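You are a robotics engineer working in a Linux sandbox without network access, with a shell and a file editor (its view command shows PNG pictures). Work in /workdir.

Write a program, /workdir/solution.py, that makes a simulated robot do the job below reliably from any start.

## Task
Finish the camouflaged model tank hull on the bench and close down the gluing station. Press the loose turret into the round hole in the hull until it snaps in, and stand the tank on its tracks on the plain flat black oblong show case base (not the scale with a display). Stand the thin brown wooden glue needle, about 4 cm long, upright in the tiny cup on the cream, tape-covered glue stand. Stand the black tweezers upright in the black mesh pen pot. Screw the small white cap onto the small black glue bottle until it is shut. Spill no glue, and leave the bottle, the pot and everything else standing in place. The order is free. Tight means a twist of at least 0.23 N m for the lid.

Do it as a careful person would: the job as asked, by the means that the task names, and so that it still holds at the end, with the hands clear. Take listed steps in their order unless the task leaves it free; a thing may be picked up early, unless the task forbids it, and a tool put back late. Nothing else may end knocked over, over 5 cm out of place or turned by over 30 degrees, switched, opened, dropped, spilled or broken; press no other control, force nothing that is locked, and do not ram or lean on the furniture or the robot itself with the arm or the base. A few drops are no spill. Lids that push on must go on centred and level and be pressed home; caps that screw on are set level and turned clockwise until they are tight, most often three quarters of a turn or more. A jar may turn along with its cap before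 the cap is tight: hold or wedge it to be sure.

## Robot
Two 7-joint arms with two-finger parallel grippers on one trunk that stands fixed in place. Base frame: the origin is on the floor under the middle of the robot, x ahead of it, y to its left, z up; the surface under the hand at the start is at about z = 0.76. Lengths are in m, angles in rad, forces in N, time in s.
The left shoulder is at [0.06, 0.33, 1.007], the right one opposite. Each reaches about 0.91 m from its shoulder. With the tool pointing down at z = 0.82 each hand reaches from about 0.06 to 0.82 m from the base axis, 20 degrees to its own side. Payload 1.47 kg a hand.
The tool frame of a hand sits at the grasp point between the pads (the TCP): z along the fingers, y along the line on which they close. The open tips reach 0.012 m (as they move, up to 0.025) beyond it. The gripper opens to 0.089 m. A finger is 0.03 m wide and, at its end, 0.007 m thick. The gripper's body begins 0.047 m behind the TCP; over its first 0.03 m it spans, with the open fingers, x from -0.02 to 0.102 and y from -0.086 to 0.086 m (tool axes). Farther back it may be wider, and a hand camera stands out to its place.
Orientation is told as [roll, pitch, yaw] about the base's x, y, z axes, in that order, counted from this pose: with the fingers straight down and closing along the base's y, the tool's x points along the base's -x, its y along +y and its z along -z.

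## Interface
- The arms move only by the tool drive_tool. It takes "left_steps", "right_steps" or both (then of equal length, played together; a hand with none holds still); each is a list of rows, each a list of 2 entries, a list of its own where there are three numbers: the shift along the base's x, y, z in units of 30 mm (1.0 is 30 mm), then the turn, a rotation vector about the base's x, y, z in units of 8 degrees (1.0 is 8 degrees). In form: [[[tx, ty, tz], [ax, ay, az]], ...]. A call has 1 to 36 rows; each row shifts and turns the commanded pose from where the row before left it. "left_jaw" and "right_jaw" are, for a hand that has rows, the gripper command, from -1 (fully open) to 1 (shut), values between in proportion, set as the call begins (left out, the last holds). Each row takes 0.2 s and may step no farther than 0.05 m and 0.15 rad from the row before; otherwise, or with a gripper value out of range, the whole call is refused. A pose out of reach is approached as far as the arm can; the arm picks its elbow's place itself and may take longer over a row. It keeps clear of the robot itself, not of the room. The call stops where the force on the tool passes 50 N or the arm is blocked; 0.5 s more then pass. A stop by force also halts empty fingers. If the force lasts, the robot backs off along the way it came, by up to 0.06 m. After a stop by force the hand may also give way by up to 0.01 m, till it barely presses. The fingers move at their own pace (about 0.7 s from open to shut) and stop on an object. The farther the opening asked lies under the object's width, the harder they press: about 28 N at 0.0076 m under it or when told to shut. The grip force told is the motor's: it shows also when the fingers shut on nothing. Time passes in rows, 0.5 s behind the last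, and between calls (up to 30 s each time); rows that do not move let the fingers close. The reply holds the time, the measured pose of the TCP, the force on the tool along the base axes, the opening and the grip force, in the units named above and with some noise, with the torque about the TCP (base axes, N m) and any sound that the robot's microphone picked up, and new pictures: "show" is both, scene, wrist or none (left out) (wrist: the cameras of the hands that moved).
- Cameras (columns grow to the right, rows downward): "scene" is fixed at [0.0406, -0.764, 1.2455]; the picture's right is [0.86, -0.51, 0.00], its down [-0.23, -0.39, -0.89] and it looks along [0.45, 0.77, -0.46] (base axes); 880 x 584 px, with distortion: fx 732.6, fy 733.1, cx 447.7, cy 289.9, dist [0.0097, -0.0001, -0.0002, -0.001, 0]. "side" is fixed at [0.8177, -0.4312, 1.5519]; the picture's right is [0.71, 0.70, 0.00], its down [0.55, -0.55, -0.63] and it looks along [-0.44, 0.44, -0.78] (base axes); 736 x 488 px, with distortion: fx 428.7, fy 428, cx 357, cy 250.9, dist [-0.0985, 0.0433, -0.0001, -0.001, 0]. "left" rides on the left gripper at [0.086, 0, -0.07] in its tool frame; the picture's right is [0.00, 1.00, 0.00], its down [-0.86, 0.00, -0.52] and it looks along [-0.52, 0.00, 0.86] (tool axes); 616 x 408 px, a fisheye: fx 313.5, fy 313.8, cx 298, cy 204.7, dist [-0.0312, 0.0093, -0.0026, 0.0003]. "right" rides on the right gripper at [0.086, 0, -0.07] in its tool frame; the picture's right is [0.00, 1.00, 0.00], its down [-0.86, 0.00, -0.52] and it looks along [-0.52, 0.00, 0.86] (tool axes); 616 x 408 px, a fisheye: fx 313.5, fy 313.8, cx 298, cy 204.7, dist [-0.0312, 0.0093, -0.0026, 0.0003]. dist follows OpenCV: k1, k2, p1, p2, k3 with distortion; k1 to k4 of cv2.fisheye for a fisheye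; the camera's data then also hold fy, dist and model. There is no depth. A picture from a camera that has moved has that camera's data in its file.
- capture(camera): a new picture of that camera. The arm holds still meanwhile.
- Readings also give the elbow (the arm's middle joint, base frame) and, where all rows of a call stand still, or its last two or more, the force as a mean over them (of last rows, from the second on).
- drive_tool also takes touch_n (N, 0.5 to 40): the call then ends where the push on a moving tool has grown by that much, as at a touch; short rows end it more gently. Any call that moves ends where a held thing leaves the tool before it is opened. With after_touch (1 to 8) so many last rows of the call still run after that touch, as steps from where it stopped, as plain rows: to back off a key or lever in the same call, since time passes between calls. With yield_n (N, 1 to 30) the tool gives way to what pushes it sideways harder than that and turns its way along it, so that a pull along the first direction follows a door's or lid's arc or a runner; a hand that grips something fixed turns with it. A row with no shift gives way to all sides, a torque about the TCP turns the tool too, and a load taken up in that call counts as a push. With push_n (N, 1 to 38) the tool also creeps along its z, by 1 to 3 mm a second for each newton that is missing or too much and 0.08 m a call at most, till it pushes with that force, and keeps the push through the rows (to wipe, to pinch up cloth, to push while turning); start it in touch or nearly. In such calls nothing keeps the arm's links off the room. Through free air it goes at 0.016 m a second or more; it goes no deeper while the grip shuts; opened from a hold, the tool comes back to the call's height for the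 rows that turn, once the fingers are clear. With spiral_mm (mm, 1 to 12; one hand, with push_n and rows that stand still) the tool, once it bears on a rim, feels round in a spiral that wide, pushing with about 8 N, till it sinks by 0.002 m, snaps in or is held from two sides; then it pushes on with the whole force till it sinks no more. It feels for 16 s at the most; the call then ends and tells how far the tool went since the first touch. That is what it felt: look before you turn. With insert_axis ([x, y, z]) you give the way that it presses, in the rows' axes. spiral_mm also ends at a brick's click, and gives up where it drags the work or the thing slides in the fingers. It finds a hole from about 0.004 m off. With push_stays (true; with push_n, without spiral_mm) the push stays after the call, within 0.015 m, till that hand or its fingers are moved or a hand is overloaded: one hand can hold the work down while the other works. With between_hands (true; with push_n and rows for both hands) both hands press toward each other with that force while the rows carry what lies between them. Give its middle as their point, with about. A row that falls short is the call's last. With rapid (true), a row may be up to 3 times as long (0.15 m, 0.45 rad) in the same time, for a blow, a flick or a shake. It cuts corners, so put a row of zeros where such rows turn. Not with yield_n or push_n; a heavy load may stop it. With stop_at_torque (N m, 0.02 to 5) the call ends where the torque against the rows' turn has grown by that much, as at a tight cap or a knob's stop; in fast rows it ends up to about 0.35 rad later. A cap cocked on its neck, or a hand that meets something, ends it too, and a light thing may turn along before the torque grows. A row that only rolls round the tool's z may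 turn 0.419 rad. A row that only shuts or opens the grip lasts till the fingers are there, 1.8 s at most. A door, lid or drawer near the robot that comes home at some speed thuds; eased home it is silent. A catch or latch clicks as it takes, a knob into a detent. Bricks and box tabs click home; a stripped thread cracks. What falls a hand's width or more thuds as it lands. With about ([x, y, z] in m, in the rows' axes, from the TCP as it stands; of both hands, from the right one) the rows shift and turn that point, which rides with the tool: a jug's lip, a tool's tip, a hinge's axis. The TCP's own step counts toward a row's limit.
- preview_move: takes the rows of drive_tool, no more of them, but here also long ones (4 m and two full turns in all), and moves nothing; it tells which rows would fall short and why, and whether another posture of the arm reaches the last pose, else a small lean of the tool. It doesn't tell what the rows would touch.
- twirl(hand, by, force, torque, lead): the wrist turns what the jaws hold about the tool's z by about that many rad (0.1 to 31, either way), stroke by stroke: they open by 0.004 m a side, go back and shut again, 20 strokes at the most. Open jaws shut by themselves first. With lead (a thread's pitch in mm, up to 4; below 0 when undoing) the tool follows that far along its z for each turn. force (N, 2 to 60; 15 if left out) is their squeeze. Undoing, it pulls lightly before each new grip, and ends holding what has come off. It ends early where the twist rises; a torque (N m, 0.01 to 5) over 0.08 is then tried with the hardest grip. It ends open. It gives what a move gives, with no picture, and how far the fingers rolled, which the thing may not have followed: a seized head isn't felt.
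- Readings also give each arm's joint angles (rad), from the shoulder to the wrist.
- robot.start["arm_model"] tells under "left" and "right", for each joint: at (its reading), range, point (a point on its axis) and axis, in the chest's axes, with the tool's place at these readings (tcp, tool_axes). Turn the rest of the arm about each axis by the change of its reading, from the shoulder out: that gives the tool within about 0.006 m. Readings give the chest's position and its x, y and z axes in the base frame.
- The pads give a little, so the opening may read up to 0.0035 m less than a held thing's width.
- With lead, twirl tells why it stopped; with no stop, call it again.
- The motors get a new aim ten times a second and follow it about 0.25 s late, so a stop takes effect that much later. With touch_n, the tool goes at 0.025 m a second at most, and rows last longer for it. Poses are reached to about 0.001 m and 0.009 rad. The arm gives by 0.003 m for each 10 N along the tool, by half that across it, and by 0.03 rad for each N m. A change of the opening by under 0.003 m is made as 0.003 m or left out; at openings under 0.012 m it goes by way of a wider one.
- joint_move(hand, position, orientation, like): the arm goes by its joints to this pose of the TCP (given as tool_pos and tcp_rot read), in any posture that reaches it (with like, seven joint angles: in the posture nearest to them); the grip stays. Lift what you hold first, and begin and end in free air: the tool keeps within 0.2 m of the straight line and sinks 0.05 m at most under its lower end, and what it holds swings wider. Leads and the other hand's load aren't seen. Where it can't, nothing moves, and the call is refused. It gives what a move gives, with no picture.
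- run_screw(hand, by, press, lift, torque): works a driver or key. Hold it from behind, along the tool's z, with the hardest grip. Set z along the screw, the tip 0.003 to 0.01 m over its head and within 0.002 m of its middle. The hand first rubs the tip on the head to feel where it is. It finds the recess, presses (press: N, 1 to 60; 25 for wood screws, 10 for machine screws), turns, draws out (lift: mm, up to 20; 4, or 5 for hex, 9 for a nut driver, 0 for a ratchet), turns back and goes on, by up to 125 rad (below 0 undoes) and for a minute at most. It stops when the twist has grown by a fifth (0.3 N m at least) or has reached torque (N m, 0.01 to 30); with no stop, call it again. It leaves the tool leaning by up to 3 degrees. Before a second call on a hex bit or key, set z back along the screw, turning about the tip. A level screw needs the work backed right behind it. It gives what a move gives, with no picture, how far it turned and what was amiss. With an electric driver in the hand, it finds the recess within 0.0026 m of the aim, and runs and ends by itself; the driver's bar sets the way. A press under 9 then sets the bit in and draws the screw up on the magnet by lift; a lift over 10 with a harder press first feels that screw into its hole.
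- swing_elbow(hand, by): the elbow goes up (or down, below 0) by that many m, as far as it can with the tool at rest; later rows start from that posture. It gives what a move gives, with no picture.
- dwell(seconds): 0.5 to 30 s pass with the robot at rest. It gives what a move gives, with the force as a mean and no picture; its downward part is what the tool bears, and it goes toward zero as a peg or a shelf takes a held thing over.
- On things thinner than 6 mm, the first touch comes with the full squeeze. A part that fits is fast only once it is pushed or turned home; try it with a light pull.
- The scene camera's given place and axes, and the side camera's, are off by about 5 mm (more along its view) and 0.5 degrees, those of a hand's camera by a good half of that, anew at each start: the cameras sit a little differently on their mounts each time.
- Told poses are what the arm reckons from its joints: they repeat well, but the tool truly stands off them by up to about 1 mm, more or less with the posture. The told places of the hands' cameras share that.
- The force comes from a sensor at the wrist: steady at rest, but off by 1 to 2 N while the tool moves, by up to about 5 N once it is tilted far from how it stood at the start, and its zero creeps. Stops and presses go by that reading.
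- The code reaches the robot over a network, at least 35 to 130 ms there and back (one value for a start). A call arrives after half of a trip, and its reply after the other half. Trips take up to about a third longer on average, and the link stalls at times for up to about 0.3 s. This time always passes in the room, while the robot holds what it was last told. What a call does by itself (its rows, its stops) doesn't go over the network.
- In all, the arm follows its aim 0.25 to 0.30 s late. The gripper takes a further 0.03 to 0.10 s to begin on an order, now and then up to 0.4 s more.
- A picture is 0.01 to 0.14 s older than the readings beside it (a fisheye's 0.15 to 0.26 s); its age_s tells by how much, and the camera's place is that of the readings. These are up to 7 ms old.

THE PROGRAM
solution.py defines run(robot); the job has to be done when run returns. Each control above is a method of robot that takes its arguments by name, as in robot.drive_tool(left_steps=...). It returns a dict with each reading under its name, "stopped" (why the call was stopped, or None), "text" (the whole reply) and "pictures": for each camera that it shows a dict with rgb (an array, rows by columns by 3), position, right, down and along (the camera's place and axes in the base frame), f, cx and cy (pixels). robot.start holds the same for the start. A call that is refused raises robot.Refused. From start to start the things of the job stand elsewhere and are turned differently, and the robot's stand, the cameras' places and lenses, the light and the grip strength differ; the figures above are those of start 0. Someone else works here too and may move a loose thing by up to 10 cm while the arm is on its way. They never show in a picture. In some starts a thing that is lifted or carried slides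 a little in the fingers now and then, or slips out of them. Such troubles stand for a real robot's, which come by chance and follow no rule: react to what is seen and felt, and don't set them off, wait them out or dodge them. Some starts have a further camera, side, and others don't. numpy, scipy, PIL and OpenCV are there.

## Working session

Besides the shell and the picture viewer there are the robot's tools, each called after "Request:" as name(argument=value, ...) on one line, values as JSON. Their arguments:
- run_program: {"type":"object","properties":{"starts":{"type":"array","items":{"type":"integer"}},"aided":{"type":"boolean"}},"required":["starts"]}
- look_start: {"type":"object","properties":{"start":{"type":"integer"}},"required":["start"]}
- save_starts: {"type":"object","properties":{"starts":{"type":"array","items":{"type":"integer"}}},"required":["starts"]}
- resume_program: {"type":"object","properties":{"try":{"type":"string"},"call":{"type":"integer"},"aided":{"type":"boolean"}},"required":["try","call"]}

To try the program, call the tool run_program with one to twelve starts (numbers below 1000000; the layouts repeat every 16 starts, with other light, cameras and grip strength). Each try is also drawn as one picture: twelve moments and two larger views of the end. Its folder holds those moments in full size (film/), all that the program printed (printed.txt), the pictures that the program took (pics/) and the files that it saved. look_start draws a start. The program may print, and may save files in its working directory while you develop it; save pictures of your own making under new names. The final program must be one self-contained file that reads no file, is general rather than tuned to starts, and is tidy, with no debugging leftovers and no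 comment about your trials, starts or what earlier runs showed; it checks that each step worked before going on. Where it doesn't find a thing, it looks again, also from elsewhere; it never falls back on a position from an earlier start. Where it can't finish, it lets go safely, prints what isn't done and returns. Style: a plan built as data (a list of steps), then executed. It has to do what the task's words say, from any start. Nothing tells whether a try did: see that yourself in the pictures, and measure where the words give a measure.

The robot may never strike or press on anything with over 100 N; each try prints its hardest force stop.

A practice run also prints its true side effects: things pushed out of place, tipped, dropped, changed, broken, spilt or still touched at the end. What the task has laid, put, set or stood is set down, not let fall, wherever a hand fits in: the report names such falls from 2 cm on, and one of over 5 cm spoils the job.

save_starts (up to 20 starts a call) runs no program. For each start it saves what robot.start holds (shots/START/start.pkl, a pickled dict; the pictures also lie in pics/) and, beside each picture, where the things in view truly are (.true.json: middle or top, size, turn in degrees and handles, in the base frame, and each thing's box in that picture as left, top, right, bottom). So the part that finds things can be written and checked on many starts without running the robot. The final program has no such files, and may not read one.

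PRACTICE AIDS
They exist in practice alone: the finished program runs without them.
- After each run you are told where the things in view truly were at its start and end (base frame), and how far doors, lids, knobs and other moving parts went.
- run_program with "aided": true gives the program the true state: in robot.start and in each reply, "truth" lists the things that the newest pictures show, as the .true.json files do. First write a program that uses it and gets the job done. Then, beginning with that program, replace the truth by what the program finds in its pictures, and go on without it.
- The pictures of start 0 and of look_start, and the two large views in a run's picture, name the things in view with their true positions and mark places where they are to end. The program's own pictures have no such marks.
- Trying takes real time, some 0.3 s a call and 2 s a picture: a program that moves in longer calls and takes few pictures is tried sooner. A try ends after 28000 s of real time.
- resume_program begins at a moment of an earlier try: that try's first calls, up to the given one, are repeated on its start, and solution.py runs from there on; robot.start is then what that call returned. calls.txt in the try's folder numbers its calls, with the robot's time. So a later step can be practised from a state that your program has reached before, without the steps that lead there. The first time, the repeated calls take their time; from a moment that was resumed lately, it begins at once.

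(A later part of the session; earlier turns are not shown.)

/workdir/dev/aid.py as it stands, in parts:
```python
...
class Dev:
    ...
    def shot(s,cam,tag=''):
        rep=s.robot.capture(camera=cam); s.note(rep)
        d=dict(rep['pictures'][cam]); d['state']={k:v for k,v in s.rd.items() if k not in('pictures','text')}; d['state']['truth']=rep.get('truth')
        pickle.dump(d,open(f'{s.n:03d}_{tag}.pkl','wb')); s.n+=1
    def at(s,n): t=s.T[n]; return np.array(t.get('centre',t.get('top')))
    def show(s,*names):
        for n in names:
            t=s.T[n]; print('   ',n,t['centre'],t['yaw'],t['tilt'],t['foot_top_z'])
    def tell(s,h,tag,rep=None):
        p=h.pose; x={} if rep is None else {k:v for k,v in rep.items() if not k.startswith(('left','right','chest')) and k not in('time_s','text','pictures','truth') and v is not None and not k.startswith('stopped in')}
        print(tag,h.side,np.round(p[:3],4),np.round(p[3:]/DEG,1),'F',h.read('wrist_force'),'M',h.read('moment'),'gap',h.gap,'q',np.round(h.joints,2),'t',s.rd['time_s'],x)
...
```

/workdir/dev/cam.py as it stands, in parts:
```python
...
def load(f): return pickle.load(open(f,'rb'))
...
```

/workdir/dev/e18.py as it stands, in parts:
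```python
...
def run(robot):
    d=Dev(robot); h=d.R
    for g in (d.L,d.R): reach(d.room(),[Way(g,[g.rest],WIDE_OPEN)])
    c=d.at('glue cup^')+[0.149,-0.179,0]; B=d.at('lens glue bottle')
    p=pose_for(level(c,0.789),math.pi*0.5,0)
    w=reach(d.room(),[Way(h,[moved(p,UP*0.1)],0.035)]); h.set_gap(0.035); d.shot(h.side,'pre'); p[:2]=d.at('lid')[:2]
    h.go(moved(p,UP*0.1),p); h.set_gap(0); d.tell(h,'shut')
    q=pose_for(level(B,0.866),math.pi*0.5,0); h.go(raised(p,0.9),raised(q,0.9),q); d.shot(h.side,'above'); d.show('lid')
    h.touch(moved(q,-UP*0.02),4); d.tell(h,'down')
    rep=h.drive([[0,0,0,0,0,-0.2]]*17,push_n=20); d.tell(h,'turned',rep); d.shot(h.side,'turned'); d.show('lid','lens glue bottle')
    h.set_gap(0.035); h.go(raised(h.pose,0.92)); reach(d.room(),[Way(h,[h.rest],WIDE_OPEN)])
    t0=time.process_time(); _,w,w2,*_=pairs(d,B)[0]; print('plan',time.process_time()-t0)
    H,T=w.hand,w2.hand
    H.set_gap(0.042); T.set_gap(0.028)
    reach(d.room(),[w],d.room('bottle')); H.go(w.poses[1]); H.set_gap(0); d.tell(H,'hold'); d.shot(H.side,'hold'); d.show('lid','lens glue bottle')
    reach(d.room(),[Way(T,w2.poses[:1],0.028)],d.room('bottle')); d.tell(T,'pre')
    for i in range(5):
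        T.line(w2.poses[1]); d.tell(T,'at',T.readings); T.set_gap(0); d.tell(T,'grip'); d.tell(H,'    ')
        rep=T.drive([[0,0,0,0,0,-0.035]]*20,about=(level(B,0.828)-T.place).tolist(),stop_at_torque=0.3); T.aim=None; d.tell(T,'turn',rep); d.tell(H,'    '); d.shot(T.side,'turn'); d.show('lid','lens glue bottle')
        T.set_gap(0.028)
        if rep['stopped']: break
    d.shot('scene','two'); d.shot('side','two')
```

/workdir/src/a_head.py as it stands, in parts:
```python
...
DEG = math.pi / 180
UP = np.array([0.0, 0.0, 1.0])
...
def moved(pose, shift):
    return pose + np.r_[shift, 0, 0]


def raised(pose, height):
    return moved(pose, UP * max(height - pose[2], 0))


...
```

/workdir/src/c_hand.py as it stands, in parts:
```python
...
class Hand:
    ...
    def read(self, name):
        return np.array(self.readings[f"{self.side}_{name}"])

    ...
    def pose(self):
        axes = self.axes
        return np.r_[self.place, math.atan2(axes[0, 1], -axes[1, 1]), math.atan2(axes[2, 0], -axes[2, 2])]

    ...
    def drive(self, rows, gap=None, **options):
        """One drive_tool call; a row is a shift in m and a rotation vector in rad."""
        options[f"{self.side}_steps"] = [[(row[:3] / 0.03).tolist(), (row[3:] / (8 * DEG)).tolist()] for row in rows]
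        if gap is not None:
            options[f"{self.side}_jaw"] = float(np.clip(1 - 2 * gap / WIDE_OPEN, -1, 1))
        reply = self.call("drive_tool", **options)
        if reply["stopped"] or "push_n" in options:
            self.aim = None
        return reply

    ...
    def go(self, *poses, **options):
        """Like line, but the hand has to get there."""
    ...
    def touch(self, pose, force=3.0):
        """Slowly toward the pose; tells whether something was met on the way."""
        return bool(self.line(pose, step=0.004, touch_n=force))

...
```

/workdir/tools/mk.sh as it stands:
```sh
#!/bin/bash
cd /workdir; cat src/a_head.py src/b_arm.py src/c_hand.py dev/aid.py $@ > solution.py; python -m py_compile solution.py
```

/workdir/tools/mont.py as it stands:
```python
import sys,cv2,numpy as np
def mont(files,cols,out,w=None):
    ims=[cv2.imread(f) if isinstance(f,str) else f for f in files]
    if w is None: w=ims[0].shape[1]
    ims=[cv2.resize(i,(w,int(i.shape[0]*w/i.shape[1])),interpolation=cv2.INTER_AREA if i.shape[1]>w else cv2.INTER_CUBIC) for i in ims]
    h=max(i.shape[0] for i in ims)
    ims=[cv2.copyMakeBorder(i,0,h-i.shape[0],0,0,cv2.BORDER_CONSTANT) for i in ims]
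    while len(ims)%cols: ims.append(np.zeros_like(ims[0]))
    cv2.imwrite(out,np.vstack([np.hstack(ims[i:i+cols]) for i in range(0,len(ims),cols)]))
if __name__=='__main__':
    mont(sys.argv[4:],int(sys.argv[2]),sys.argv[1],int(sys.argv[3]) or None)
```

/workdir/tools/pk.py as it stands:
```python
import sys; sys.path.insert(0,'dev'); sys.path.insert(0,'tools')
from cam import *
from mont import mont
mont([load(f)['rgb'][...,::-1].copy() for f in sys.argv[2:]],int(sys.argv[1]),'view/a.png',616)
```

```bash
cd /workdir; cat runs/007_start0/printed.txt | cut -c1-220 | head -20; sed -i 's/(8 \* DEG)).tolist()\] for row in rows\]/(8 * DEG)).tolist()]\n                                         for row in np.asarray(rows, float)]/' src/c_hand.py; python - <<'E'
s=open('/workdir/dev/e18.py').read()
a=s.index("    for g in (d.L,d.R): reach"); b=s.index("    rep=h.drive([[0,0,0,0,0,-0.2]]")
s=s[:a]+"""    B=d.at('lens glue bottle'); d.shot(h.side,'down'); d.show('lid','lens glue bottle')
    rep=h.drive(np.zeros((4,6)),push_n=6); d.tell(h,'push',rep); d.shot(h.side,'down'); d.show('lid','lens glue bottle')
    if h.place[2]>0.856:
        rep=h.drive(np.zeros((2,6)),push_n=8,spiral_mm=3); d.tell(h,'spiral',rep); d.shot(h.side,'down'); d.show('lid','lens glue bottle')
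"""+s[b:]
open('/workdir/dev/e19.py','w').write(s)
E
tools/mk.sh dev/e19.py
```

```text
jmove left [0.35 0.4  1.05] err [0.  0.2 0.4] [-0.11  0.    0.  ] q [0.887, -0.948, -0.71, 2.311, -0.557, 1.63, -2.756] like [ 0.9  -0.95 -0.71  2.31 -0.56  1.64 -2.75] t 1.7 None
jmove right [ 0.48 -0.22  0.95] err [-0.2  0.1  0.6] [0.   0.   0.03] q [0.606, -0.105, -0.34, 2.199, -0.04, 1.042, -2.679] like [ 0.61 -0.1  -0.34  2.2  -0.04  1.04 -2.68] t 3.1 None
move right [ 0.48 -0.22  0.82] err [-0.1  0.3 -0.9] [-0.14  0.2  -0.03] q [0.583, 0.136, -0.325, 2.36, 0.068, 0.66, -2.761] t 4.5
move right [ 0.48  -0.22   0.789] err [ 0.  -0.9 -0.1] [ 0.28 -0.05  0.09] q [0.56, 0.208, -0.302, 2.379, 0.124, 0.565, -2.808] t 6.0
grip | None | [0.48, -0.2208, 0.7891] [0.005, 0.0, -0.173] F [0.1, 0.0, 0.3] [0.12, 0.05, 0.19] M [-0.01, 0.03, 0.0] gap 0.0172 27.6 t 9.2 {}
move right [ 0.48 -0.22  0.92] err [-0.3 -0.1 -0.3] [-0.02 -0.11 -0.03] q [0.564, -0.066, -0.304, 2.255, -0.024, 0.949, -2.691] t 10.6
move right [ 0.664 -0.089  0.92 ] err [ 0.4 -0.2  0.2] [-0.02 -0.11 -0.03] q [0.538, 0.693, -0.246, 1.211, 0.164, 1.255, -2.67] t 13.6
move right [ 0.664 -0.089  0.872] err [-0.4  0.6  0.2] [-0.02 -0.11 -0.03] q [0.534, 0.723, -0.227, 1.299, 0.164, 1.138, -2.674] t 15.2
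move right [ 0.664 -0.089  0.872] err [ 0.2 -0.8 -0.4] [-0.02 -0.11 -0.03] q [0.532, 0.723, -0.227, 1.3, 0.166, 1.134, -2.676] t 17.1
touch | stopped in row 23 (right hand): the force on the tool changed by as much as was asked; the commanded pose now lies on the row's line, as far along as the tool got | [0.6645, -0.0892, 0.8524] [0.0, -0.002, -0.175]
turn0 | None | [0.6649, -0.0892, 0.852] [0.002, -0.003, -0.698] F [-0.3, -0.3, 4.7] None M [-0.07, 0.05, 0.01] gap 0.0172 27.8 t 25.3 {}
     {'name': 'lid', 'centre': [0.665, -0.089, 0.831], 'size': [0.018, 0.018, 0.016], 'yaw': -120.0, 'tilt': 0, 'foot_top_z': [0.823, 0.839]} {'name': 'lens glue bottle', 'centre': [0.665, -0.089, 0.796], 'size': [0.027,
turn1 | None | [0.6643, -0.0894, 0.8519] [0.004, 0.002, -1.22] F [-0.3, -0.2, 3.9] None M [-0.12, 0.02, 0.01] gap 0.0172 28.1 t 27.0 {}
     {'name': 'lid', 'centre': [0.664, -0.089, 0.831], 'size': [0.018, 0.018, 0.016], 'yaw': -150.0, 'tilt': 0, 'foot_top_z': [0.823, 0.839]} {'name': 'lens glue bottle', 'centre': [0.665, -0.089, 0.796], 'size': [0.027,
turn2 | None | [0.6644, -0.0892, 0.8516] [0.004, 0.002, -1.745] F [0.5, 0.3, 4.1] None M [0.0, -0.01, 0.0] gap 0.0172 27.9 t 28.8 {}
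     {'name': 'lid', 'centre': [0.664, -0.089, 0.831], 'size': [0.018, 0.018, 0.016], 'yaw': -180.0, 'tilt': 0, 'foot_top_z': [0.823, 0.839]} {'name': 'lens glue bottle', 'centre': [0.665, -0.089, 0.796], 'size': [0.027,
turn3 | None | [0.6649, -0.0893, 0.8513] [0.0, 0.005, -2.271] F [-0.6, -0.5, 4.7] None M [-0.1, 0.07, 0.01] gap 0.0172 27.4 t 30.5 {}
     {'name': 'lid', 'centre': [0.665, -0.089, 0.83], 'size': [0.018, 0.018, 0.016], 'yaw': 150.0, 'tilt': 0, 'foot_top_z': [0.822, 0.838]} {'name': 'lens glue bottle', 'centre': [0.665, -0.089, 0.796], 'size': [0.027, 0
turn4 | None | [0.6648, -0.0893, 0.851] [-0.002, 0.007, -2.789] F [-0.6, 0.2, 5.8] None M [0.06, 0.04, 0.01] gap 0.0172 27.4 t 32.3 {}
     {'name': 'lid', 'centre': [0.665, -0.089, 0.83], 'size': [0.018, 0.018, 0.016], 'yaw': 120.0, 'tilt': 0, 'foot_top_z': [0.822, 0.838]} {'name': 'lens glue bottle', 'centre': [0.665, -0.089, 0.796], 'size': [0.027, 0
```

Request:
resume_program(try="027_start0", call=11, aided=true)

```text
start 0: the program ran to its end; ended at 107 s after 43 calls; force stops 0; side effects: glue bottle is still touched; picture: runs/028_start0/film.png
truly, at the start (base frame, m): model tank hull middle [0.368, 0.074, 0.771], turned -106.0 degrees; case top [0.316, 0.19, 0.772], turned -86.0 degrees; glue needle middle [0.273, 0.125, 0.762], turned -90.0 degrees; glue cup top [0.331, -0.041, 0.779], turned -90.0 degrees; black tweezers middle [0.264, -0.289, 0.764], turned -65.0 degrees; pen pot top [0.62, -0.237, 0.764], turned 113.0 degrees; lens glue bottle middle [0.664, -0.089, 0.796], turned 116.0 degrees; curing box power switch middle [0.495, -0.365, 0.866], turned to 8.0 degrees (shut 8.0, open -8.0); show case middle [0.316, 0.19, 0.766], turned -86.0 degrees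; lid middle [0.48, -0.22, 0.768], turned -90.0 degrees; used foil sheet middle [0.36, -0.212, 0.76], its own corners [[0.309, -0.193, 0.76], [0.323, -0.251, 0.76], [0.41, -0.231, 0.76], [0.397, -0.172, 0.76]], 100% lying open; holographic foil sheet middle [0.345, -0.141, 0.76], its own corners [[0.282, -0.115, 0.76], [0.299, -0.192, 0.765], [0.408, -0.168, 0.76], [0.391, -0.09, 0.76]], 100% lying open; clear backing film middle [0.288, -0.196, 0.76], its own corners [[0.271, -0.174, 0.76], [0.284, -0.223, 0.76], [0.305, -0.217, 0.76], [0.292, -0.169, 0.76]], 100% lying open; dusting brush middle [0.462, 0.345, 0.765], turned -86.0 degrees; curing box start button middle [0.495, -0.49, 0.867], slid to -0.0 (shut 0.0, open 0.004); grey turret tray middle [0.585, 0.215, 0.768], turned -90.0 degrees
truly, at the end (base frame, m): model tank hull middle [0.368, 0.074, 0.771], turned -106.0 degrees; case top [0.316, 0.19, 0.772], turned -86.0 degrees; glue needle middle [0.273, 0.125, 0.762], turned -90.0 degrees; glue cup top [0.331, -0.041, 0.779], turned -90.0 degrees; black tweezers middle [0.264, -0.289, 0.764], turned -65.0 degrees; pen pot top [0.62, -0.237, 0.764], turned 113.0 degrees; lens glue bottle middle [0.664, -0.089, 0.796], turned 105.0 degrees; lid middle [0.664, -0.089, 0.829], turned -9.0 degrees; magnifying glass middle [0.56, -0.025, 0.769], turned -78.0 degrees; pen pot middle [0.62, -0.237, 0.809], turned 113.0 degrees; foil offcut middle [0.458, 0.001, 0.76], its own corners [[0.43, 0.041, 0.76], [0.439, -0.043, 0.76], [0.483, -0.039, 0.76], [0.485, 0.047, 0.76]], 100% lying open; foil snippet middle [0.415, -0.012, 0.76], its own corners [[0.405, -0.008, 0.76], [0.407, -0.02, 0.76], [0.425, -0.016, 0.76], [0.423, -0.004, 0.76]], 100% lying open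; foil snippet middle [0.416, 0.008, 0.76], its own corners [[0.408, 0.017, 0.76], [0.406, 0.001, 0.76], [0.424, -0.001, 0.76], [0.426, 0.015, 0.76]], 100% lying open; model road wheel middle [0.396, -0.058, 0.766], turned 87.0 degrees; model road wheel middle [0.384, -0.08, 0.766], turned 83.0 degrees; model stowage box middle [0.384, -0.069, 0.766], turned 85.0 degrees
truly, parts that move: curing box power switch turns from 8 (shut) to -8 (open) degrees: 8 at the start, 8 to 8 on the way, 8 at the end; curing box start button slides from 0 (shut) to 4 (open) mm: -0 at the start, -0 to -0 on the way, -0 at the end; black tweezers leaf turns from 0 (shut) to 2 (open) degrees: -0 at the start, -0 to -0 on the way, -0 at the end; curing box drawer slides from 0 (shut) to 150 (open) mm: 0 at the start, 0 to 0 on the way, 0 at the end
7933, -0.38607, -0.72641, 2.01865, -0.25587, 1.42436, -2.51293], 'range': [[-3.05433, 3.05433], [-2.02458, 2.05949], [-3.05433, 3.05433], [-0.05236, 3.15905], [-3.05433, 3.05433], [-1.65806, 3.10669], [-3.05433, 3.05433]], 'point': [[0.06, 0.33, 0.0], [0.06, 0.33, 0.0], [0.0283, 0.4357, 0.2714], [0.0722, 0.4109, 0.2862], [0.3665, 0.2208, 0.3099], [0.3665, 0.2208, 0.3099], [0.4279, 0.1762, 0.2128]], 'axis': [[0.0, 0.0, -1.0], [0.9578, 0.2873, 0.0], [0.1082, -0.3606, -0.9264], [0.5392, 0.8042, -0.2501], [-0.7997, 0.582, 0.1475], [0.5885, 0.8085, 0.0003], [0.0011, -0.0012, 1.0]], 'slides': [False, False, False, False, False, False, False], 'tcp': [0.4277, 0.1764, 0.063], 'tool_axes': [[-1.0, 0.0005, 0.0011], [0.0005, 1.0, 0.0012], [-0.0011, 0.0012, -1.0]]}, 'right': {'at': [1.11911, -0.58277, -0.62204, 2.11272, -0.3269, 1.52315, -2.54539], 'range': [[-3.05433, 3.05433], [-2.02458, 2.05949], [-3.05433, 3.05433], [-0.05236, 3.15905], [-3.05433, 3.05433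], [-1.65806, 3.10669], [-3.05433, 3.05433]], 'point': [[0.06, -0.33, 0.0], [0.06, -0.33, 0.0], [-0.0104, -0.4751, 0.2447], [0.0327, -0.4564, 0.2681], [0.3327, -0.283, 0.3252], [0.3327, -0.283, 0.3252], [0.3956, -0.2404, 0.2282]], 'axis': [[0.0, 0.0, 1.0], [-0.8997, 0.4365, 0.0], [-0.2402, -0.4951, 0.835], [-0.5189, 0.7925, 0.3206], [0.8268, 0.5606, -0.0475], [-0.5612, 0.8277, -0.0001], [0.0001, -0.0001, -1.0]], 'slides': [False, False, False, False, False, False, False], 'tcp': [0.3956, -0.2404, 0.0784], 'tool_axes': [[-1.0, 0.0003, -0.0001], [0.0003, 1.0, -0.0001], [0.0001, -0.0001, -1.0]]}}, 'the right tool went since the first touch': [-0.0019, 0.0002, -0.0001]}
grip right [ 0.6639 -0.0899  0.8466] [65.1 41.8] F [ 0.1 -0.6  0.1] M [0.16 0.13 0.14] gap 0.0172 q [ 0.09  0.55  0.23  1.84  1.04  0.49 -1.76] t 103.5 {}
     left [ 0.6614 -0.0797  0.8001] [-75.1  57.8] F [ 0.1 -1.2  0.6] M [0.15 0.   0.11] gap 0.0268 q [ 0.29  0.88  0.25  1.51  1.47  0.56 -2.16] t 103.5 {}
turn right [ 0.6632 -0.0901  0.8467] [59.2 41.8] F [ 0.2 -0.5  0.1] M [0.08 0.11 0.13] gap 0.0172 q [ 0.11  0.53  0.24  1.87  1.1   0.4  -1.72] t 105.5 {'stopped': 'stopped in row 4 (right hand): the torque grew by the amount asked; the commanded pose is now the measured one'}
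     left [ 0.661  -0.0799  0.8001] [-75.6  57.8] F [ 0.2 -1.2  0.8] M [0.12 0.03 0.06] gap 0.0268 q [ 0.29  0.88  0.24  1.51  1.46  0.57 -2.16] t 105.5 {}
    lid [0.664, -0.089, 0.829] -9.0 0 [0.821, 0.837]
    lens glue bottle [0.664, -0.089, 0.796] 105.0 0 [0.76, 0.833]
```

```bash
cd /workdir; python - <<'E'
import re
for l in open('runs/028_start0/printed.txt'):
    l=re.sub(r"'arm_model':.*\]\]\}\}",'',l); print(l.rstrip()[:330])
E
sed -i "s/k not in('time_s','text','pictures','truth')/k not in('time_s','text','pictures','truth','arm_model')/" dev/aid.py; cat runs/028_start0/calls.txt | tr '\n' ';'; python tools/pk.py 2 runs/028_start0/*hold*.pkl runs/028_start0/*two*.pkl $(ls runs/028_start0/*_turn.pkl | tail -1)
```

```text
    lid [0.664, -0.088, 0.841] -90.0 0 [0.833, 0.849]
    lens glue bottle [0.664, -0.089, 0.796] 116.0 0 [0.76, 0.833]
push right [ 0.6657 -0.0883  0.862 ] [89.5 -0.1] F [-0.8 -0.4  7.4] M [-0.11  0.09 -0.01] gap 0.0172 q [ 0.54  0.74 -0.23  1.3   0.17  1.12 -1.27] t 28.4 {}
    lid [0.666, -0.088, 0.841] -90.0 1 [0.833, 0.849]
    lens glue bottle [0.665, -0.089, 0.797] 116.0 1 [0.76, 0.833]
spiral right [ 0.6639 -0.0882  0.8621] [88.5 -0.2] F [0.7 0.2 7.3] M [-0.1   0.03  0.  ] gap 0.0172 q [ 0.52  0.73 -0.21  1.32  0.14  1.1  -1.24] t 45.4 {'the right tool went since the first touch': [-0.0019, 0.0002, -0.0001]}
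    lid [0.664, -0.088, 0.841] -91.0 1 [0.833, 0.849]
    lens glue bottle [0.665, -0.088, 0.797] 111.0 2 [0.76, 0.834]
turned right [ 0.6652 -0.0885  0.8502] [-105.3   -0.2] F [-0.9 -1.1 19.3] M [-0.15  0.11  0.02] gap 0.0172 q [ 0.85  0.86 -0.72  1.31  0.58  1.16  1.92] t 49.6 {}
    lid [0.665, -0.089, 0.829] 75.0 1 [0.821, 0.837]
    lens glue bottle [0.665, -0.088, 0.796] 106.0 1 [0.76, 0.833]
76 234
34 89
2.82 left [285.  58.] right [65. 42.] [0.002 0.014 0.081]
2.85 left [300.  58.] right [80. 42.] [0.002 0.014 0.076]
2.89 left [285.  65.] right [80. 42.] [0.005 0.021 0.121]
plan 2.631108828
hold left [ 0.6613 -0.0796  0.8001] [-75.1  57.8] F [-0.6 -0.9  0.6] M [0.14 0.   0.09] gap 0.0268 q [ 0.29  0.87  0.25  1.51  1.47  0.56 -2.17] t 76.8 {}
    lid [0.664, -0.089, 0.83] 75.0 0 [0.822, 0.838]
    lens glue bottle [0.664, -0.089, 0.797] 106.0 0 [0.76, 0.833]
pre right [ 0.6496 -0.1212  0.8845] [64.8 42.1] F [ 1.1 -0.8  0. ] M [0.09 0.13 0.13] gap 0.0276 q [ 0.09  0.41  0.15  1.92  1.05  0.59 -1.75] t 82.5 {}
at right [ 0.6633 -0.0905  0.8469] [64.9 42.1] F [ 1.3 -0.6  0.2] M [0.11 0.12 0.13] gap 0.0276 q [ 0.12  0.54  0.18  1.83  1.08  0.52 -1.78] t 83.5 {, 'the right tool went since the first touch': [-0.0019, 0.0002, -0.0001]}
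grip right [ 0.6632 -0.0905  0.8468] [64.9 42.1] F [ 1.7 -1.  -0.2] M [0.11 0.11 0.14] gap 0.0176 q [ 0.12  0.54  0.18  1.83  1.08  0.52 -1.78] t 85.0 {}
     left [ 0.6612 -0.0797  0.8001] [-75.1  57.8] F [-1.1 -1.   0.9] M [ 0.16 -0.03  0.1 ] gap 0.0268 q [ 0.29  0.87  0.25  1.51  1.47  0.56 -2.17] t 85.0 {}
turn right [ 0.6629 -0.0897  0.8464] [25.1 42. ] F [ 0.7 -0.5 -1. ] M [ 0.18 -0.01  0.12] gap 0.0176 q [ 0.28  0.56  0.28  1.87  1.5  -0.16 -1.54] t 89.6 {}
     left [ 0.6615 -0.0796  0.8001] [-75.2  57.8] F [-0.3 -1.7  2.2] M [0.13 0.01 0.05] gap 0.0268 q [ 0.29  0.88  0.25  1.51  1.47  0.56 -2.16] t 89.6 {}
    lid [0.664, -0.089, 0.83] 35.0 0 [0.822, 0.838]
    lens glue bottle [0.664, -0.089, 0.797] 106.0 0 [0.76, 0.833]
at right [ 0.6632 -0.0907  0.8464] [65.3 41.7] F [ 1.4 -0.3  0.5] M [0.13 0.13 0.13] gap 0.0284 q [ 0.1   0.55  0.2   1.84  1.05  0.5  -1.77] t 92.8 {, 'the right tool went since the first touch': [-0.0019, 0.0002, -0.0001]}
grip right [ 0.6634 -0.0904  0.8465] [65.3 41.8] F [1.6 0.1 0.6] M [0.13 0.12 0.14] gap 0.0172 q [ 0.1   0.55  0.21  1.83  1.05  0.51 -1.77] t 94.1 {}
     left [ 0.6612 -0.0799  0.8001] [-75.1  57.8] F [-0.8 -2.   0.6] M [ 0.13 -0.03  0.05] gap 0.0268 q [ 0.29  0.87  0.25  1.51  1.47  0.56 -2.17] t 94.1 {}
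turn right [ 0.6625 -0.0894  0.8462] [25.5 42. ] F [ 2.  -0.4  0.1] M [0.15 0.05 0.37] gap 0.0172 q [ 0.26  0.56  0.3   1.88  1.48 -0.17 -1.53] t 99.5 {}
     left [ 0.6609 -0.0798  0.8   ] [-75.5  57.8] F [-1.6 -1.5  1. ] M [ 0.13 -0.05 -0.17] gap 0.0268 q [ 0.29  0.88  0.24  1.51  1.46  0.57 -2.16] t 99.5 {}
    lid [0.664, -0.089, 0.829] -4.0 0 [0.821, 0.837]
    lens glue bottle [0.664, -0.089, 0.796] 105.0 0 [0.76, 0.833]
at right [ 0.664  -0.0901  0.8467] [65.1 41.7] F [ 0.8 -1.   0. ] M [0.11 0.1  0.12] gap 0.0284 q [ 0.09  0.55  0.23  1.84  1.04  0.49 -1.76] t 102.5 {, 'the right tool went since the first touch': [-0.0019, 0.0002, -0.0001]}
grip right [ 0.6639 -0.0899  0.8466] [65.1 41.8] F [ 0.1 -0.6  0.1] M [0.16 0.13 0.14] gap 0.0172 q [ 0.09  0.55  0.23  1.84  1.04  0.49 -1.76] t 103.5 {}
     left [ 0.6614 -0.0797  0.8001] [-75.1  57.8] F [ 0.1 -1.2  0.6] M [0.15 0.   0.11] gap 0.0268 q [ 0.29  0.88  0.25  1.51  1.47  0.56 -2.16] t 103.5 {}
turn right [ 0.6632 -0.0901  0.8467] [59.2 41.8] F [ 0.2 -0.5  0.1] M [0.08 0.11 0.13] gap 0.0172 q [ 0.11  0.53  0.24  1.87  1.1   0.4  -1.72] t 105.5 {'stopped': 'stopped in row 4 (right hand): the torque grew by the amount asked; the commanded pose is now the measured one'}
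     left [ 0.661  -0.0799  0.8001] [-75.6  57.8] F [ 0.2 -1.2  0.8] M [0.12 0.03 0.06] gap 0.0268 q [ 0.29  0.88  0.24  1.51  1.46  0.57 -2.16] t 105.5 {}
    lid [0.664, -0.089, 0.829] -9.0 0 [0.821, 0.837]
    lens glue bottle [0.664, -0.089, 0.796] 105.0 0 [0.76, 0.833]
1 6.6 s drive_tool;2 13.1 s drive_tool;3 17.1 s drive_tool;4 17.9 s drive_tool;5 19.1 s drive_tool;6 19.4 s capture;7 21.0 s drive_tool;8 22.0 s drive_tool;9 25.5 s drive_tool;10 25.6 s capture;11 26.8 s drive_tool;12 26.9 s capture;13 28.4 s drive_tool;14 28.5 s capture;15 45.4 s drive_tool;16 45.5 s capture;17 49.6 s drive_tool;18 49.6 s capture;19 51.5 s drive_tool;20 52.9 s drive_tool;21 53.8 s drive_tool;22 55.2 s drive_tool;23 57.8 s joint_move;24 59.5 s joint_move;25 61.2 s joint_move;26 62.0 s drive_tool;27 65.9 s drive_tool;28 66.9 s drive_tool;29 67.9 s drive_tool;30 69.3 s joint_move;31 70.8 s joint_move;32 72.2 s joint_move;33 73.9 s drive_tool;34 75.2 s drive_tool;35 76.8 s drive_tool;36 76.9 s capture;37 82.5 s drive_tool;38 83.5 s drive_tool;39 85.0 s drive_tool;40 89.6 s drive_tool;41 89.7 s capture;42 91.0 s drive_tool;43 92.8 s drive_tool;44 94.1 s drive_tool;45 99.5 s drive_tool;46 99.6 s capture;47 100.6 s drive_tool;48 102.5 s drive_tool;49 103.5 s drive_tool;50 105.5 s drive_tool;51 105.6 s capture;52 106.7 s drive_tool;53 106.8 s capture;54 106.9 s capture;
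```

View /workdir/view/a.png

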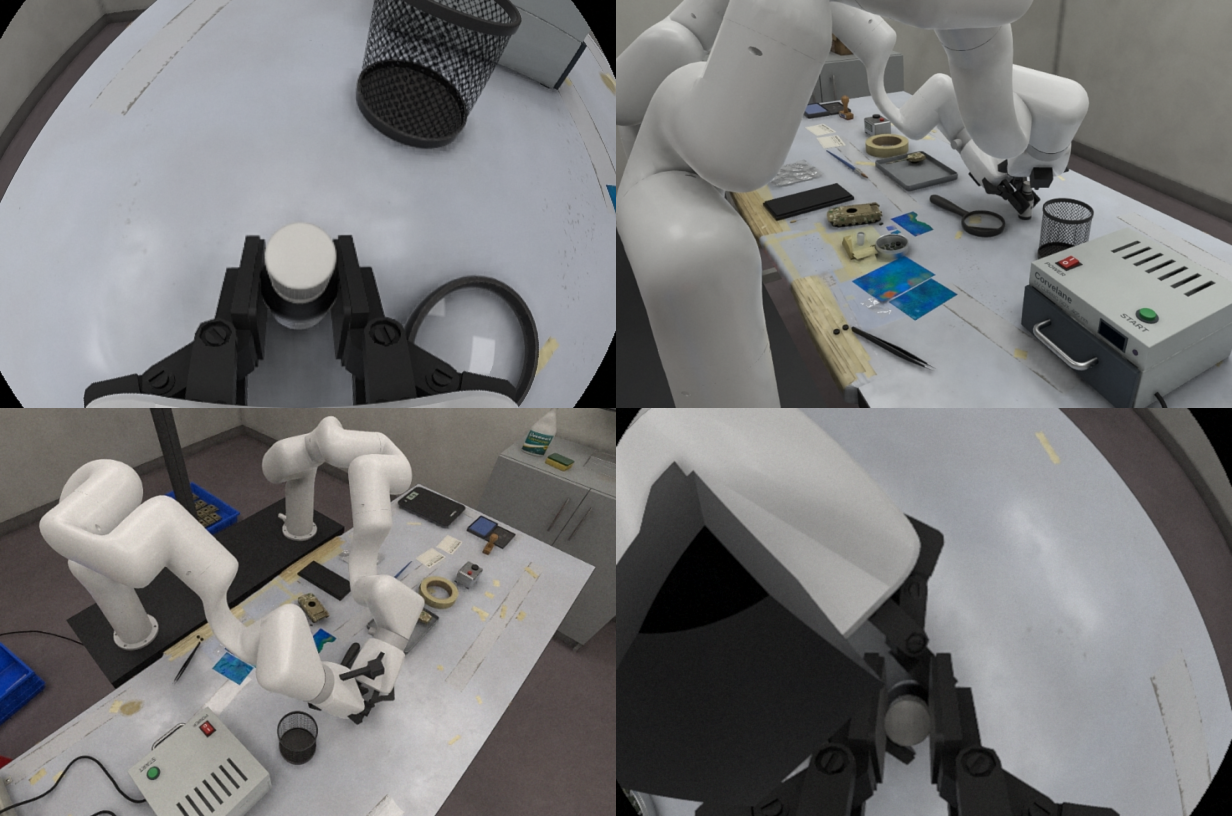

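```bash
cd /workdir; cat > dev/e20.py <<'E'
def run(robot):
    d=Dev(robot); h=d.R; p0=h.pose; p0[:3]=[0.664,-0.089,0.865]
    for dx,dy in [(0,y) for y in np.arange(-2,2.1,0.5)]+[(x,-0.5) for x in np.arange(-1.5,2.1,0.5)]:
        p=moved(p0,[dx/1000,dy/1000,0]); h.aim=None
        h.go(raised(h.pose,0.865)); h.go(p); a=h.place; h.touch(moved(p,-UP*0.007),3); b=h.place
        print(dx,dy,np.round((a-p0[:3])*1000,1),np.round((b-p0[:3])*1000,1),np.round(h.pose[3:]/DEG,1),h.gap,h.readings['time_s'])
        if h.gap<0.01: break
    d.shot('right','end'); d.show('lid','lens glue bottle')
E
tools/mk.sh dev/e20.py
```

```text
(no output)
```

Request:
resume_program(try="027_start0", call=11, aided=true)

```text
start 0: the program ran to its end; ended at 75 s after 52 calls; force stops 0; side effects: glue bottle/cap is still touched; picture: runs/029_start0/film.png
truly, at the start (base frame, m): model tank hull middle [0.368, 0.074, 0.771], turned -106.0 degrees; case top [0.316, 0.19, 0.772], turned -86.0 degrees; glue needle middle [0.273, 0.125, 0.762], turned -90.0 degrees; glue cup top [0.331, -0.041, 0.779], turned -90.0 degrees; black tweezers middle [0.264, -0.289, 0.764], turned -65.0 degrees; pen pot top [0.62, -0.237, 0.764], turned 113.0 degrees; lens glue bottle middle [0.664, -0.089, 0.796], turned 116.0 degrees; curing box power switch middle [0.495, -0.365, 0.866], turned to 8.0 degrees (shut 8.0, open -8.0); show case middle [0.316, 0.19, 0.766], turned -86.0 degrees; lid middle [0.48, -0.22, 0.768], turned -90.0 degrees; used foil sheet middle [0.36, -0.212, 0.76], its own corners [[0.309, -0.193, 0.76], [0.323, -0.251, 0.76], [0.41, -0.231, 0.76], [0.397, -0.172, 0.76]], 100% lying open; holographic foil sheet middle [0.345, -0.141, 0.76],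 its own corners [[0.282, -0.115, 0.76], [0.299, -0.192, 0.765], [0.408, -0.168, 0.76], [0.391, -0.09, 0.76]], 100% lying open; clear backing film middle [0.288, -0.196, 0.76], its own corners [[0.271, -0.174, 0.76], [0.284, -0.223, 0.76], [0.305, -0.217, 0.76], [0.292, -0.169, 0.76]], 100% lying open; dusting brush middle [0.462, 0.345, 0.765], turned -86.0 degrees; curing box start button middle [0.495, -0.49, 0.867], slid to -0.0 (shut 0.0, open 0.004); grey turret tray middle [0.585, 0.215, 0.768], turned -90.0 degrees
truly, at the end (base frame, m): model tank hull middle [0.368, 0.074, 0.771], turned -106.0 degrees; case top [0.316, 0.19, 0.772], turned -86.0 degrees; glue needle middle [0.273, 0.125, 0.762], turned -90.0 degrees; glue cup top [0.331, -0.041, 0.779], turned -90.0 degrees; black tweezers middle [0.264, -0.289, 0.764], turned -65.0 degrees; pen pot top [0.62, -0.237, 0.764], turned 113.0 degrees; lens glue bottle middle [0.664, -0.089, 0.796], turned 116.0 degrees; lid middle [0.666, -0.089, 0.841], turned -90.0 degrees; magnifying glass middle [0.56, -0.025, 0.769], turned -78.0 degrees; pen pot middle [0.62, -0.237, 0.809], turned 113.0 degrees; foil offcut middle [0.458, 0.001, 0.76], its own corners [[0.43, 0.041, 0.76], [0.439, -0.043, 0.76], [0.483, -0.039, 0.76], [0.485, 0.047, 0.76]], 100% lying open; foil snippet middle [0.415, -0.012, 0.76], its own corners [[0.405, -0.008, 0.76], [0.407, -0.02, 0.76], [0.425, -0.016, 0.76], [0.423, -0.004, 0.76]], 100% lying open; foil snippet middle [0.416, 0.008, 0.76], its own corners [[0.408, 0.017, 0.76], [0.406, 0.001, 0.76], [0.424, -0.001, 0.76], [0.426, 0.015, 0.76]], 100% lying open; model road wheel middle [0.396, -0.058, 0.766], turned 87.0 degrees; model road wheel middle [0.384, -0.08, 0.766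], turned 83.0 degrees; model stowage box middle [0.384, -0.069, 0.766], turned 85.0 degrees
truly, parts that move: curing box power switch turns from 8 (shut) to -8 (open) degrees: 8 at the start, 8 to 8 on the way, 8 at the end; curing box start button slides from 0 (shut) to 4 (open) mm: -0 at the start, -0 to -0 on the way, -0 at the end
0 -2.0 [ 0.4 -2.2 -0.5] [ 0.6 -1.5 -3.1] [89.5 -0.1] 0.0172 29.7
0 -1.5 [ 0.  -2.4 -0.1] [-0.1 -2.6 -3.2] [89.6 -0.1] 0.0172 32.5
0 -1.0 [-0.5 -0.9  0. ] [-0.2 -1.  -7. ] [89.5 -0.1] 0.0172 35.2
0 -0.5 [-0.3 -0.8 -0.1] [ 0.1 -0.8 -7.1] [89.5 -0.1] 0.0172 38.1
0 0.0 [ 0.1 -0.4 -0.2] [-0.1  0.  -7. ] [89.6 -0.1] 0.0172 40.8
0 0.5 [ 0.5  0.4 -0.1] [ 1.   0.1 -2.9] [89.5 -0.1] 0.0172 43.7
0 1.0 [-0.6  1.9 -0.8] [-0.6  1.4 -3. ] [89.5 -0.1] 0.0172 46.8
0 1.5 [0.2 2.  0. ] [ 0.   2.3 -3.1] [89.5 -0.1] 0.0172 49.6
0 2.0 [-0.1  2.4  0.1] [ 0.4  2.3 -2.9] [89.5 -0.1] 0.0172 52.5
-1.5 -0.5 [-1.9 -0.4 -0.2] [-1.4 -0.3 -2.9] [89.5 -0.1] 0.0172 55.4
-1.0 -0.5 [-1.5 -0.7 -0.2] [-1.9 -0.1 -2.8] [89.5 -0.1] 0.0172 58.2
-0.5 -0.5 [-1.2 -0.9  0. ] [-1.1 -0.8 -3.1] [89.5 -0.1] 0.0172 61.1
0.0 -0.5 [-0.1 -1.5  0. ] [ 0.  -1.5 -7.4] [89.6 -0.1] 0.0172 63.8
0.5 -0.5 [0.6 0.5 0.4] [ 0.6  0.2 -6.5] [89.6 -0.1] 0.0172 66.5
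1.0 -0.5 [ 0.7 -0.9  0.1] [ 0.6 -0.5 -7.4] [89.6 -0.1] 0.0172 69.2
1.5 -0.5 [ 1.6 -1.2  0.2] [ 2.  -0.5 -2.8] [89.5 -0.1] 0.0172 72.2
2.0 -0.5 [ 1.7 -0.7  0.2] [ 1.8 -0.6 -2.9] [90.1 -0.1] 0.0172 75.0
    lid [0.666, -0.089, 0.841] -90.0 0 [0.833, 0.849]
    lens glue bottle [0.664, -0.089, 0.796] 116.0 0 [0.76, 0.833]
```

```bash
cd /workdir; cut -c1-260 runs/009_start0/printed.txt | head -30; cut -c1-260 runs/011_start0/printed.txt | head -30; python - <<'E'
import pickle,glob,numpy as np,json
names={}
for f in glob.glob('runs/0*/*.pkl'):
    d=pickle.load(open(f,'rb'))
    for t in (d.get('state',{}).get('truth') or d.get('truth') or []) if isinstance(d,dict) else []: names.setdefault(t['name']+('' if 'centre' in t else '^'),t)
for k,t in names.items(): print(k,{a:b for a,b in t.items() if a not in('name','box')}) if any(w in k for w in('turret','stand','cup','box','tray','pot','case','hull','fan','tape','lid','bottle')) else print(k)
for s in (0,1,2,3,5,17,100,1003,54321,777777):
    d=pickle.load(open(f'shots/{s}/start.pkl','rb')); print(s,[ (round(p['f'],1),round(p['cx'],1),round(p['cy'],1),p['rgb'].shape[:2],p['model']) for p in (d['pictures']['left'],d['pictures']['right'])],d['left_tcp_rot'],d['right_tool_pos'],d['chest position'])
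E
```

```text
jmove right [ 0.35 -0.35  1.1 ] err [ 0.3  0.9 -0.1] [0. 0. 0.] q [0.881, -0.817, -0.567, 2.187, -0.407, 1.677, -2.717] like [ 0.89 -0.82 -0.57  2.19 -0.41  1.68 -2.71] t 1.9 None
jmove left [0.612  0.2675 0.8756] err [ 0.3 -0.3 -0.3] [-0.28 -0.12 -0.03] q [-0.536, 0.49, 0.75, 1.808, -0.387, 0.995, -2.754] like [-0.54  0.49  0.76  1.81 -0.4   1.   -2.75] t 4.8 None
move left [0.612  0.2675 0.8156] err [-0.7 -0.3  0. ] [ 0.4   0.01 -0.03] q [-0.485, 0.583, 0.682, 1.85, -0.478, 0.878, -2.693] t 7.3
STOP stopped in row 5 (left hand): the force on the tool changed by as much as was asked; the commanded pose now lies on the row's line, as far along as the tool got
move left [0.612  0.2675 0.7956] err [1.2 0.5 3. ] [ 0.   -0.29 -0.03] q [-0.476, 0.614, 0.663, 1.857, -0.501, 0.838, -2.684] t 9.6
down | stopped in row 5 (left hand): the force on the tool changed by as much as was asked; the commanded pose now lies on the row's line, as far along as the tool got | [0.6132, 0.268, 0.7986] [0.0, -0.005, 0.017] F [-0.1, -0.1, 0.7] None M [0.04, -0.02, 0.01
close | None | [0.6122, 0.2684, 0.7991] [-0.005, -0.001, 0.019] F [-0.2, 0.6, 2.2] [0.05, 0.2, 1.57] M [0.06, -0.02, 0.0] gap 0.034 27.7 t 10.9 {}
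{'name': 'model turret', 'centre': [0.584, 0.266, 0.773], 'size': [0.036, 0.105, 0.018], 'yaw': -86.0, 'tilt': 1, 'foot_top_z': [0.764, 0.782]}
move left [0.612  0.2675 0.9456] err [-0.1  0.5 -0.5] [0.17 0.12 0.03] q [-0.553, 0.405, 0.789, 1.709, -0.312, 1.161, -2.803] t 12.4
{'name': 'model turret', 'centre': [0.584, 0.265, 0.919], 'size': [0.036, 0.105, 0.018], 'yaw': -86.0, 'tilt': 0, 'foot_top_z': [0.911, 0.928]}
REFUSED it found no way there; nothing moved [-0.52  0.7   0.48  2.09 -1.83 -1.36 -1.11]
{'name': 'model turret', 'centre': [0.584, 0.265, 0.919], 'size': [0.036, 0.105, 0.018], 'yaw': -86.0, 'tilt': 0, 'foot_top_z': [0.91, 0.928]}
REFUSED it found no way there; nothing moved [ 0.71  0.82 -0.25  2.1   2.45  2.39 -2.71]
{'name': 'model turret', 'centre': [0.584, 0.265, 0.919], 'size': [0.036, 0.105, 0.018], 'yaw': -86.0, 'tilt': 0, 'foot_top_z': [0.91, 0.928]}
jmove right [0.45   0.0741 1.0078] err [ 0.1 -0.2  0.3] [-0.01 -0.02 -0.24] q [0.473, 0.278, -0.073, 2.293, 2.019, 1.525, -2.613] like [ 0.47  0.28 -0.07  2.29  2.01  1.53 -2.61] t 17.3 None
{'name': 'model turret', 'centre': [0.583, 0.265, 0.919], 'size': [0.036, 0.105, 0.018], 'yaw': -86.0, 'tilt': 0, 'foot_top_z': [0.91, 0.928]}
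REFUSED it found no way there; nothing moved [ 0.97  0.53 -0.37  2.46  2.77  2.11 -2.85]
{'name': 'model turret', 'centre': [0.583, 0.265, 0.919], 'size': [0.036, 0.105, 0.018], 'yaw': -86.0, 'tilt': 0, 'foot_top_z': [0.91, 0.928]}
jmove right [ 0.35 -0.35  1.1 ] err [ 0.3 -0.5 -0.1] [0.29 0.   0.  ] q [0.827, -0.798, -0.548, 2.19, -0.379, 1.662, -2.754] like [ 0.83 -0.8  -0.55  2.19 -0.38  1.66 -2.75] t 21.1 None
jmove left [0.368 0.074 0.9  ] err [0.3 0.3 0. ] [ 0.    0.   -0.21] q [0.777, -0.141, -0.084, 2.4, -0.014, 0.883, -2.719] like [ 0.8  -0.14 -0.1   2.4  -0.02  0.88 -2.71] t 23.4 None
{'name': 'model turret', 'centre': [0.341, 0.08, 0.874], 'size': [0.036, 0.105, 0.018], 'yaw': -103.0, 'tilt': 0, 'foot_top_z': [0.865, 0.883]}
move left [0.367  0.0763 0.825 ] err [ 1.  -0.3  0.6] [-0.14 -0.08 -0.21] q [0.756, 0.009, -0.066, 2.489, 0.003, 0.642, -2.738] t 24.1
     {'name': 'model turret', 'centre': [0.34, 0.082, 0.798], 'size': [0.036, 0.105, 0.018], 'yaw': -104.0, 'tilt': 3, 'foot_top_z': [0.787, 0.809]} {'name': 'model tank hull', 'centre': [0.368, 0.074, 0.771], 'size': [0.05, 0.104, 0.022], 'yaw': -106.0, 'tilt
STOP stopped in row 6 (left hand): the force on the tool changed by as much as was asked; the commanded pose now lies on the row's line, as far along as the tool got
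move left [0.367  0.0763 0.8   ] err [ 0.4  0.  13.7] [0.03 0.11 0.42] q [0.754, 0.04, -0.063, 2.496, 0.007, 0.609, -2.73] t 26.0
touch | stopped in row 6 (left hand): the force on the tool changed by as much as was asked; the commanded pose now lies on the row's line, as far along as the tool got | [0.3674, 0.0763, 0.8137] [0.0, 0.002, -0.272] F [-0.1, -0.1, 0.5] None M [0.02, -0.01, 0.
     {'name': 'model turret', 'centre': [0.34, 0.082, 0.787], 'size': [0.036, 0.105, 0.018], 'yaw': -103.0, 'tilt': 3, 'foot_top_z': [0.776, 0.798]} {'name': 'model tank hull', 'centre': [0.369, 0.075, 0.771], 'size': [0.05, 0.104, 0.022], 'yaw': -107.0, 'tilt
spiral | None | [0.3692, 0.078, 0.8131] [0.007, -0.003, -0.274] F [-0.8, 2.4, 8.7] [-0.7, -0.15, 8.08] M [0.12, -0.02, 0.02] gap 0.0332 28.1 t 43.4 {'the left tool went since the first touch': [0.0013, 0.0024, -0.0002]}
time_s: 43.4
left_tool_pos: [0.3692, 0.078, 0.8131]
left_tcp_rot: [0.007, -0.003, -0.274]
left_wrist_force: [-0.8, 2.4, 8.7]
left_mean force: [-0.7, -0.15, 8.08]
left_moment: [0.12, -0.02, 0.02]
left_finger_gap: 0.0332
left_gripper_force: 28.1
left_joint angles: [0.735, 0.04, -0.049, 2.496, -0.01, 0.606, -2.719]
left_elbow: [0.109, 0.2889, 1.298]
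right_tool_pos: [0.3501, -0.3499, 1.0998]
right_tcp_rot: [0.004, 0.0, 0.004]
right_wrist_force: [0.2, 0.1, -0.3]
right_mean force: [0.0, 0.28, -0.13]
right_moment: [-0.02, 0.02, 0.0]
right_finger_gap: 0.0888
right_gripper_force: 0.0
right_joint angles: [0.826, -0.798, -0.545, 2.192, -0.379, 1.66, -2.756]
right_elbow: [-0.041, -0.4792, 1.244]
left joints allow a turn about the tool's z of: [0.349, -5.76]
the left tool went since the first touch: [0.0013, 0.0024, -0.0002]
chest position: [-0.0001, -0.0001, 1.007]
chest axes: [[1.0, 0.0, 0.0001], [0.0, 1.0, 0.0], [-0.0001, 0.0, 1.0]]
model tank hull {'centre': [0.368, 0.074, 0.771], 'size': [0.05, 0.104, 0.022], 'yaw': -106.0, 'tilt': 0, 'foot_top_z': [0.76, 0.782]}
case^ {'top': [0.316, 0.19, 0.772], 'size': [0.068, 0.158], 'yaw': -86.0}
glue needle
glue cup^ {'top': [0.331, -0.041, 0.779], 'size': [0.01, 0.01], 'yaw': -90.0}
black tweezers
pen pot^ {'top': [0.62, -0.237, 0.764], 'size': [0.055, 0.055], 'yaw': 113.0}
lens glue bottle {'centre': [0.664, -0.089, 0.796], 'size': [0.027, 0.027, 0.073], 'yaw': 116.0, 'tilt': 0, 'foot_top_z': [0.76, 0.833]}
show case {'centre': [0.316, 0.19, 0.766], 'size': [0.08, 0.17, 0.012], 'yaw': -86.0, 'tilt': 0, 'foot_top_z': [0.76, 0.772]}
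taped glue stand {'centre': [0.327, -0.039, 0.779], 'size': [0.079, 0.04, 0.038], 'yaw': -97.0, 'tilt': 0, 'foot_top_z': [0.76, 0.798]}
model stowage box {'centre': [0.405, 0.03, 0.761], 'size': [0.008, 0.004, 0.003], 'yaw': 20.0, 'tilt': 0, 'foot_top_z': [0.76, 0.763]}
rolled tape scrap {'centre': [0.362, -0.034, 0.762], 'size': [0.02, 0.004, 0.004], 'yaw': 7.0, 'tilt': 0, 'foot_top_z': [0.76, 0.764]}
model road wheel
foil snippet
model hatch
black tweezers leaf
clear backing film
used foil sheet
holographic foil sheet
curing box power switch {'centre': [0.495, -0.365, 0.866], 'handles': [[0.502, -0.365, 0.871], [0.486, -0.365, 0.869]], 'moves': 'turns', 'axis': [0.0, -1.0, 0.0], 'pivot': [0.495, -0.365, 0.865], 'now': 8.0, 'shut_open': [8.0, -8.0]}
lid {'centre': [0.48, -0.22, 0.768], 'size': [0.018, 0.018, 0.016], 'yaw': -90.0, 'tilt': 0, 'foot_top_z': [0.76, 0.776]}
pen pot {'centre': [0.62, -0.237, 0.809], 'size': [0.08, 0.08, 0.098], 'yaw': 113.0, 'tilt': 0, 'foot_top_z': [0.76, 0.858]}
magnifying glass
foil offcut
nearly empty bag of model parts
dusting brush
curing box start button {'centre': [0.495, -0.49, 0.867], 'handles': [[0.495, -0.49, 0.871]], 'moves': 'slides', 'axis': [0.0, 0.0, -1.0], 'now': -0.0, 'shut_open': [0.0, 0.004]}
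curing box drawer {'centre': [0.499, -0.43, 0.782], 'handles': [[0.418, -0.43, 0.806]], 'moves': 'slides', 'axis': [-1.0, 0.0, 0.0], 'now': 0.0, 'shut_open': [0.0, 0.15]}
curing box {'centre': [0.55, -0.43, 0.812], 'size': [0.19, 0.19, 0.105], 'yaw': -90.0, 'tilt': 0, 'foot_top_z': [0.76, 0.865]}
small parts tin
model turret {'centre': [0.585, 0.267, 0.773], 'size': [0.036, 0.105, 0.018], 'yaw': -89.0, 'tilt': 0, 'foot_top_z': [0.764, 0.782]}
grey turret tray {'centre': [0.585, 0.215, 0.768], 'size': [0.17, 0.135, 0.016], 'yaw': -90.0, 'tilt': 0, 'foot_top_z': [0.76, 0.776]}
masking tape {'centre': [0.595, 0.385, 0.772], 'size': [0.112, 0.112, 0.025], 'yaw': -70.0, 'tilt': 0, 'foot_top_z': [0.76, 0.785]}
zero button
tally counter
count button
inspection card
0 [(313.5, 298.0, 204.7, (408, 616), 'fisheye'), (313.5, 298.0, 204.7, (408, 616), 'fisheye')] [0.002, 0.002, 0.0] [0.3956, -0.2405, 1.0853] [-0.0, -0.0001, 1.007]
1 [(313.5, 298.0, 204.7, (408, 616), 'fisheye'), (313.5, 298.0, 204.7, (408, 616), 'fisheye')] [0.0, 0.0, 0.0] [0.3733, -0.2738, 1.0917] [0.0001, 0.0001, 1.007]
2 [(313.5, 298.0, 204.7, (408, 616), 'fisheye'), (313.5, 298.0, 204.7, (408, 616), 'fisheye')] [0.0, 0.0, 0.0] [0.4345, -0.1589, 1.0165] [-0.0001, 0.0001, 1.007]
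3 [(313.5, 298.0, 204.7, (408, 616), 'fisheye'), (313.5, 298.0, 204.7, (408, 616), 'fisheye')] [0.0, 0.0, -0.001] [0.4318, -0.1669, 1.0427] [0.0, 0.0, 1.007]
5 [(313.5, 298.0, 204.7, (408, 616), 'fisheye'), (313.5, 298.0, 204.7, (408, 616), 'fisheye')] [0.0, 0.0, 0.0] [0.3727, -0.1181, 1.0892] [0.0003, -0.0, 1.0071]
17 [(313.5, 298.0, 204.7, (408, 616), 'fisheye'), (313.5, 298.0, 204.7, (408, 616), 'fisheye')] [0.0, 0.0, 0.0] [0.3763, -0.2705, 1.1011] [0.0001, -0.0001, 1.007]
100 [(313.5, 298.0, 204.7, (408, 616), 'fisheye'), (313.5, 298.0, 204.7, (408, 616), 'fisheye')] [0.0, 0.0, 0.002] [0.4227, -0.1883, 1.0734] [0.0002, 0.0001, 1.0071]
1003 [(313.5, 298.0, 204.7, (408, 616), 'fisheye'), (313.5, 298.0, 204.7, (408, 616), 'fisheye')] [0.0, 0.0, 0.002] [0.4413, -0.2248, 1.0914] [0.0, 0.0001, 1.0069]
54321 [(313.5, 298.0, 204.7, (408, 616), 'fisheye'), (313.5, 298.0, 204.7, (408, 616), 'fisheye')] [-0.002, -0.002, 0.0] [0.4098, -0.2155, 1.0295] [-0.0001, -0.0001, 1.007]
777777 [(313.5, 298.0, 204.7, (408, 616), 'fisheye'), (313.5, 298.0, 204.7, (408, 616), 'fisheye')] [0.0, -0.001, -0.002] [0.3925, -0.2451, 1.0978] [0.0, -0.0, 1.0071]
```

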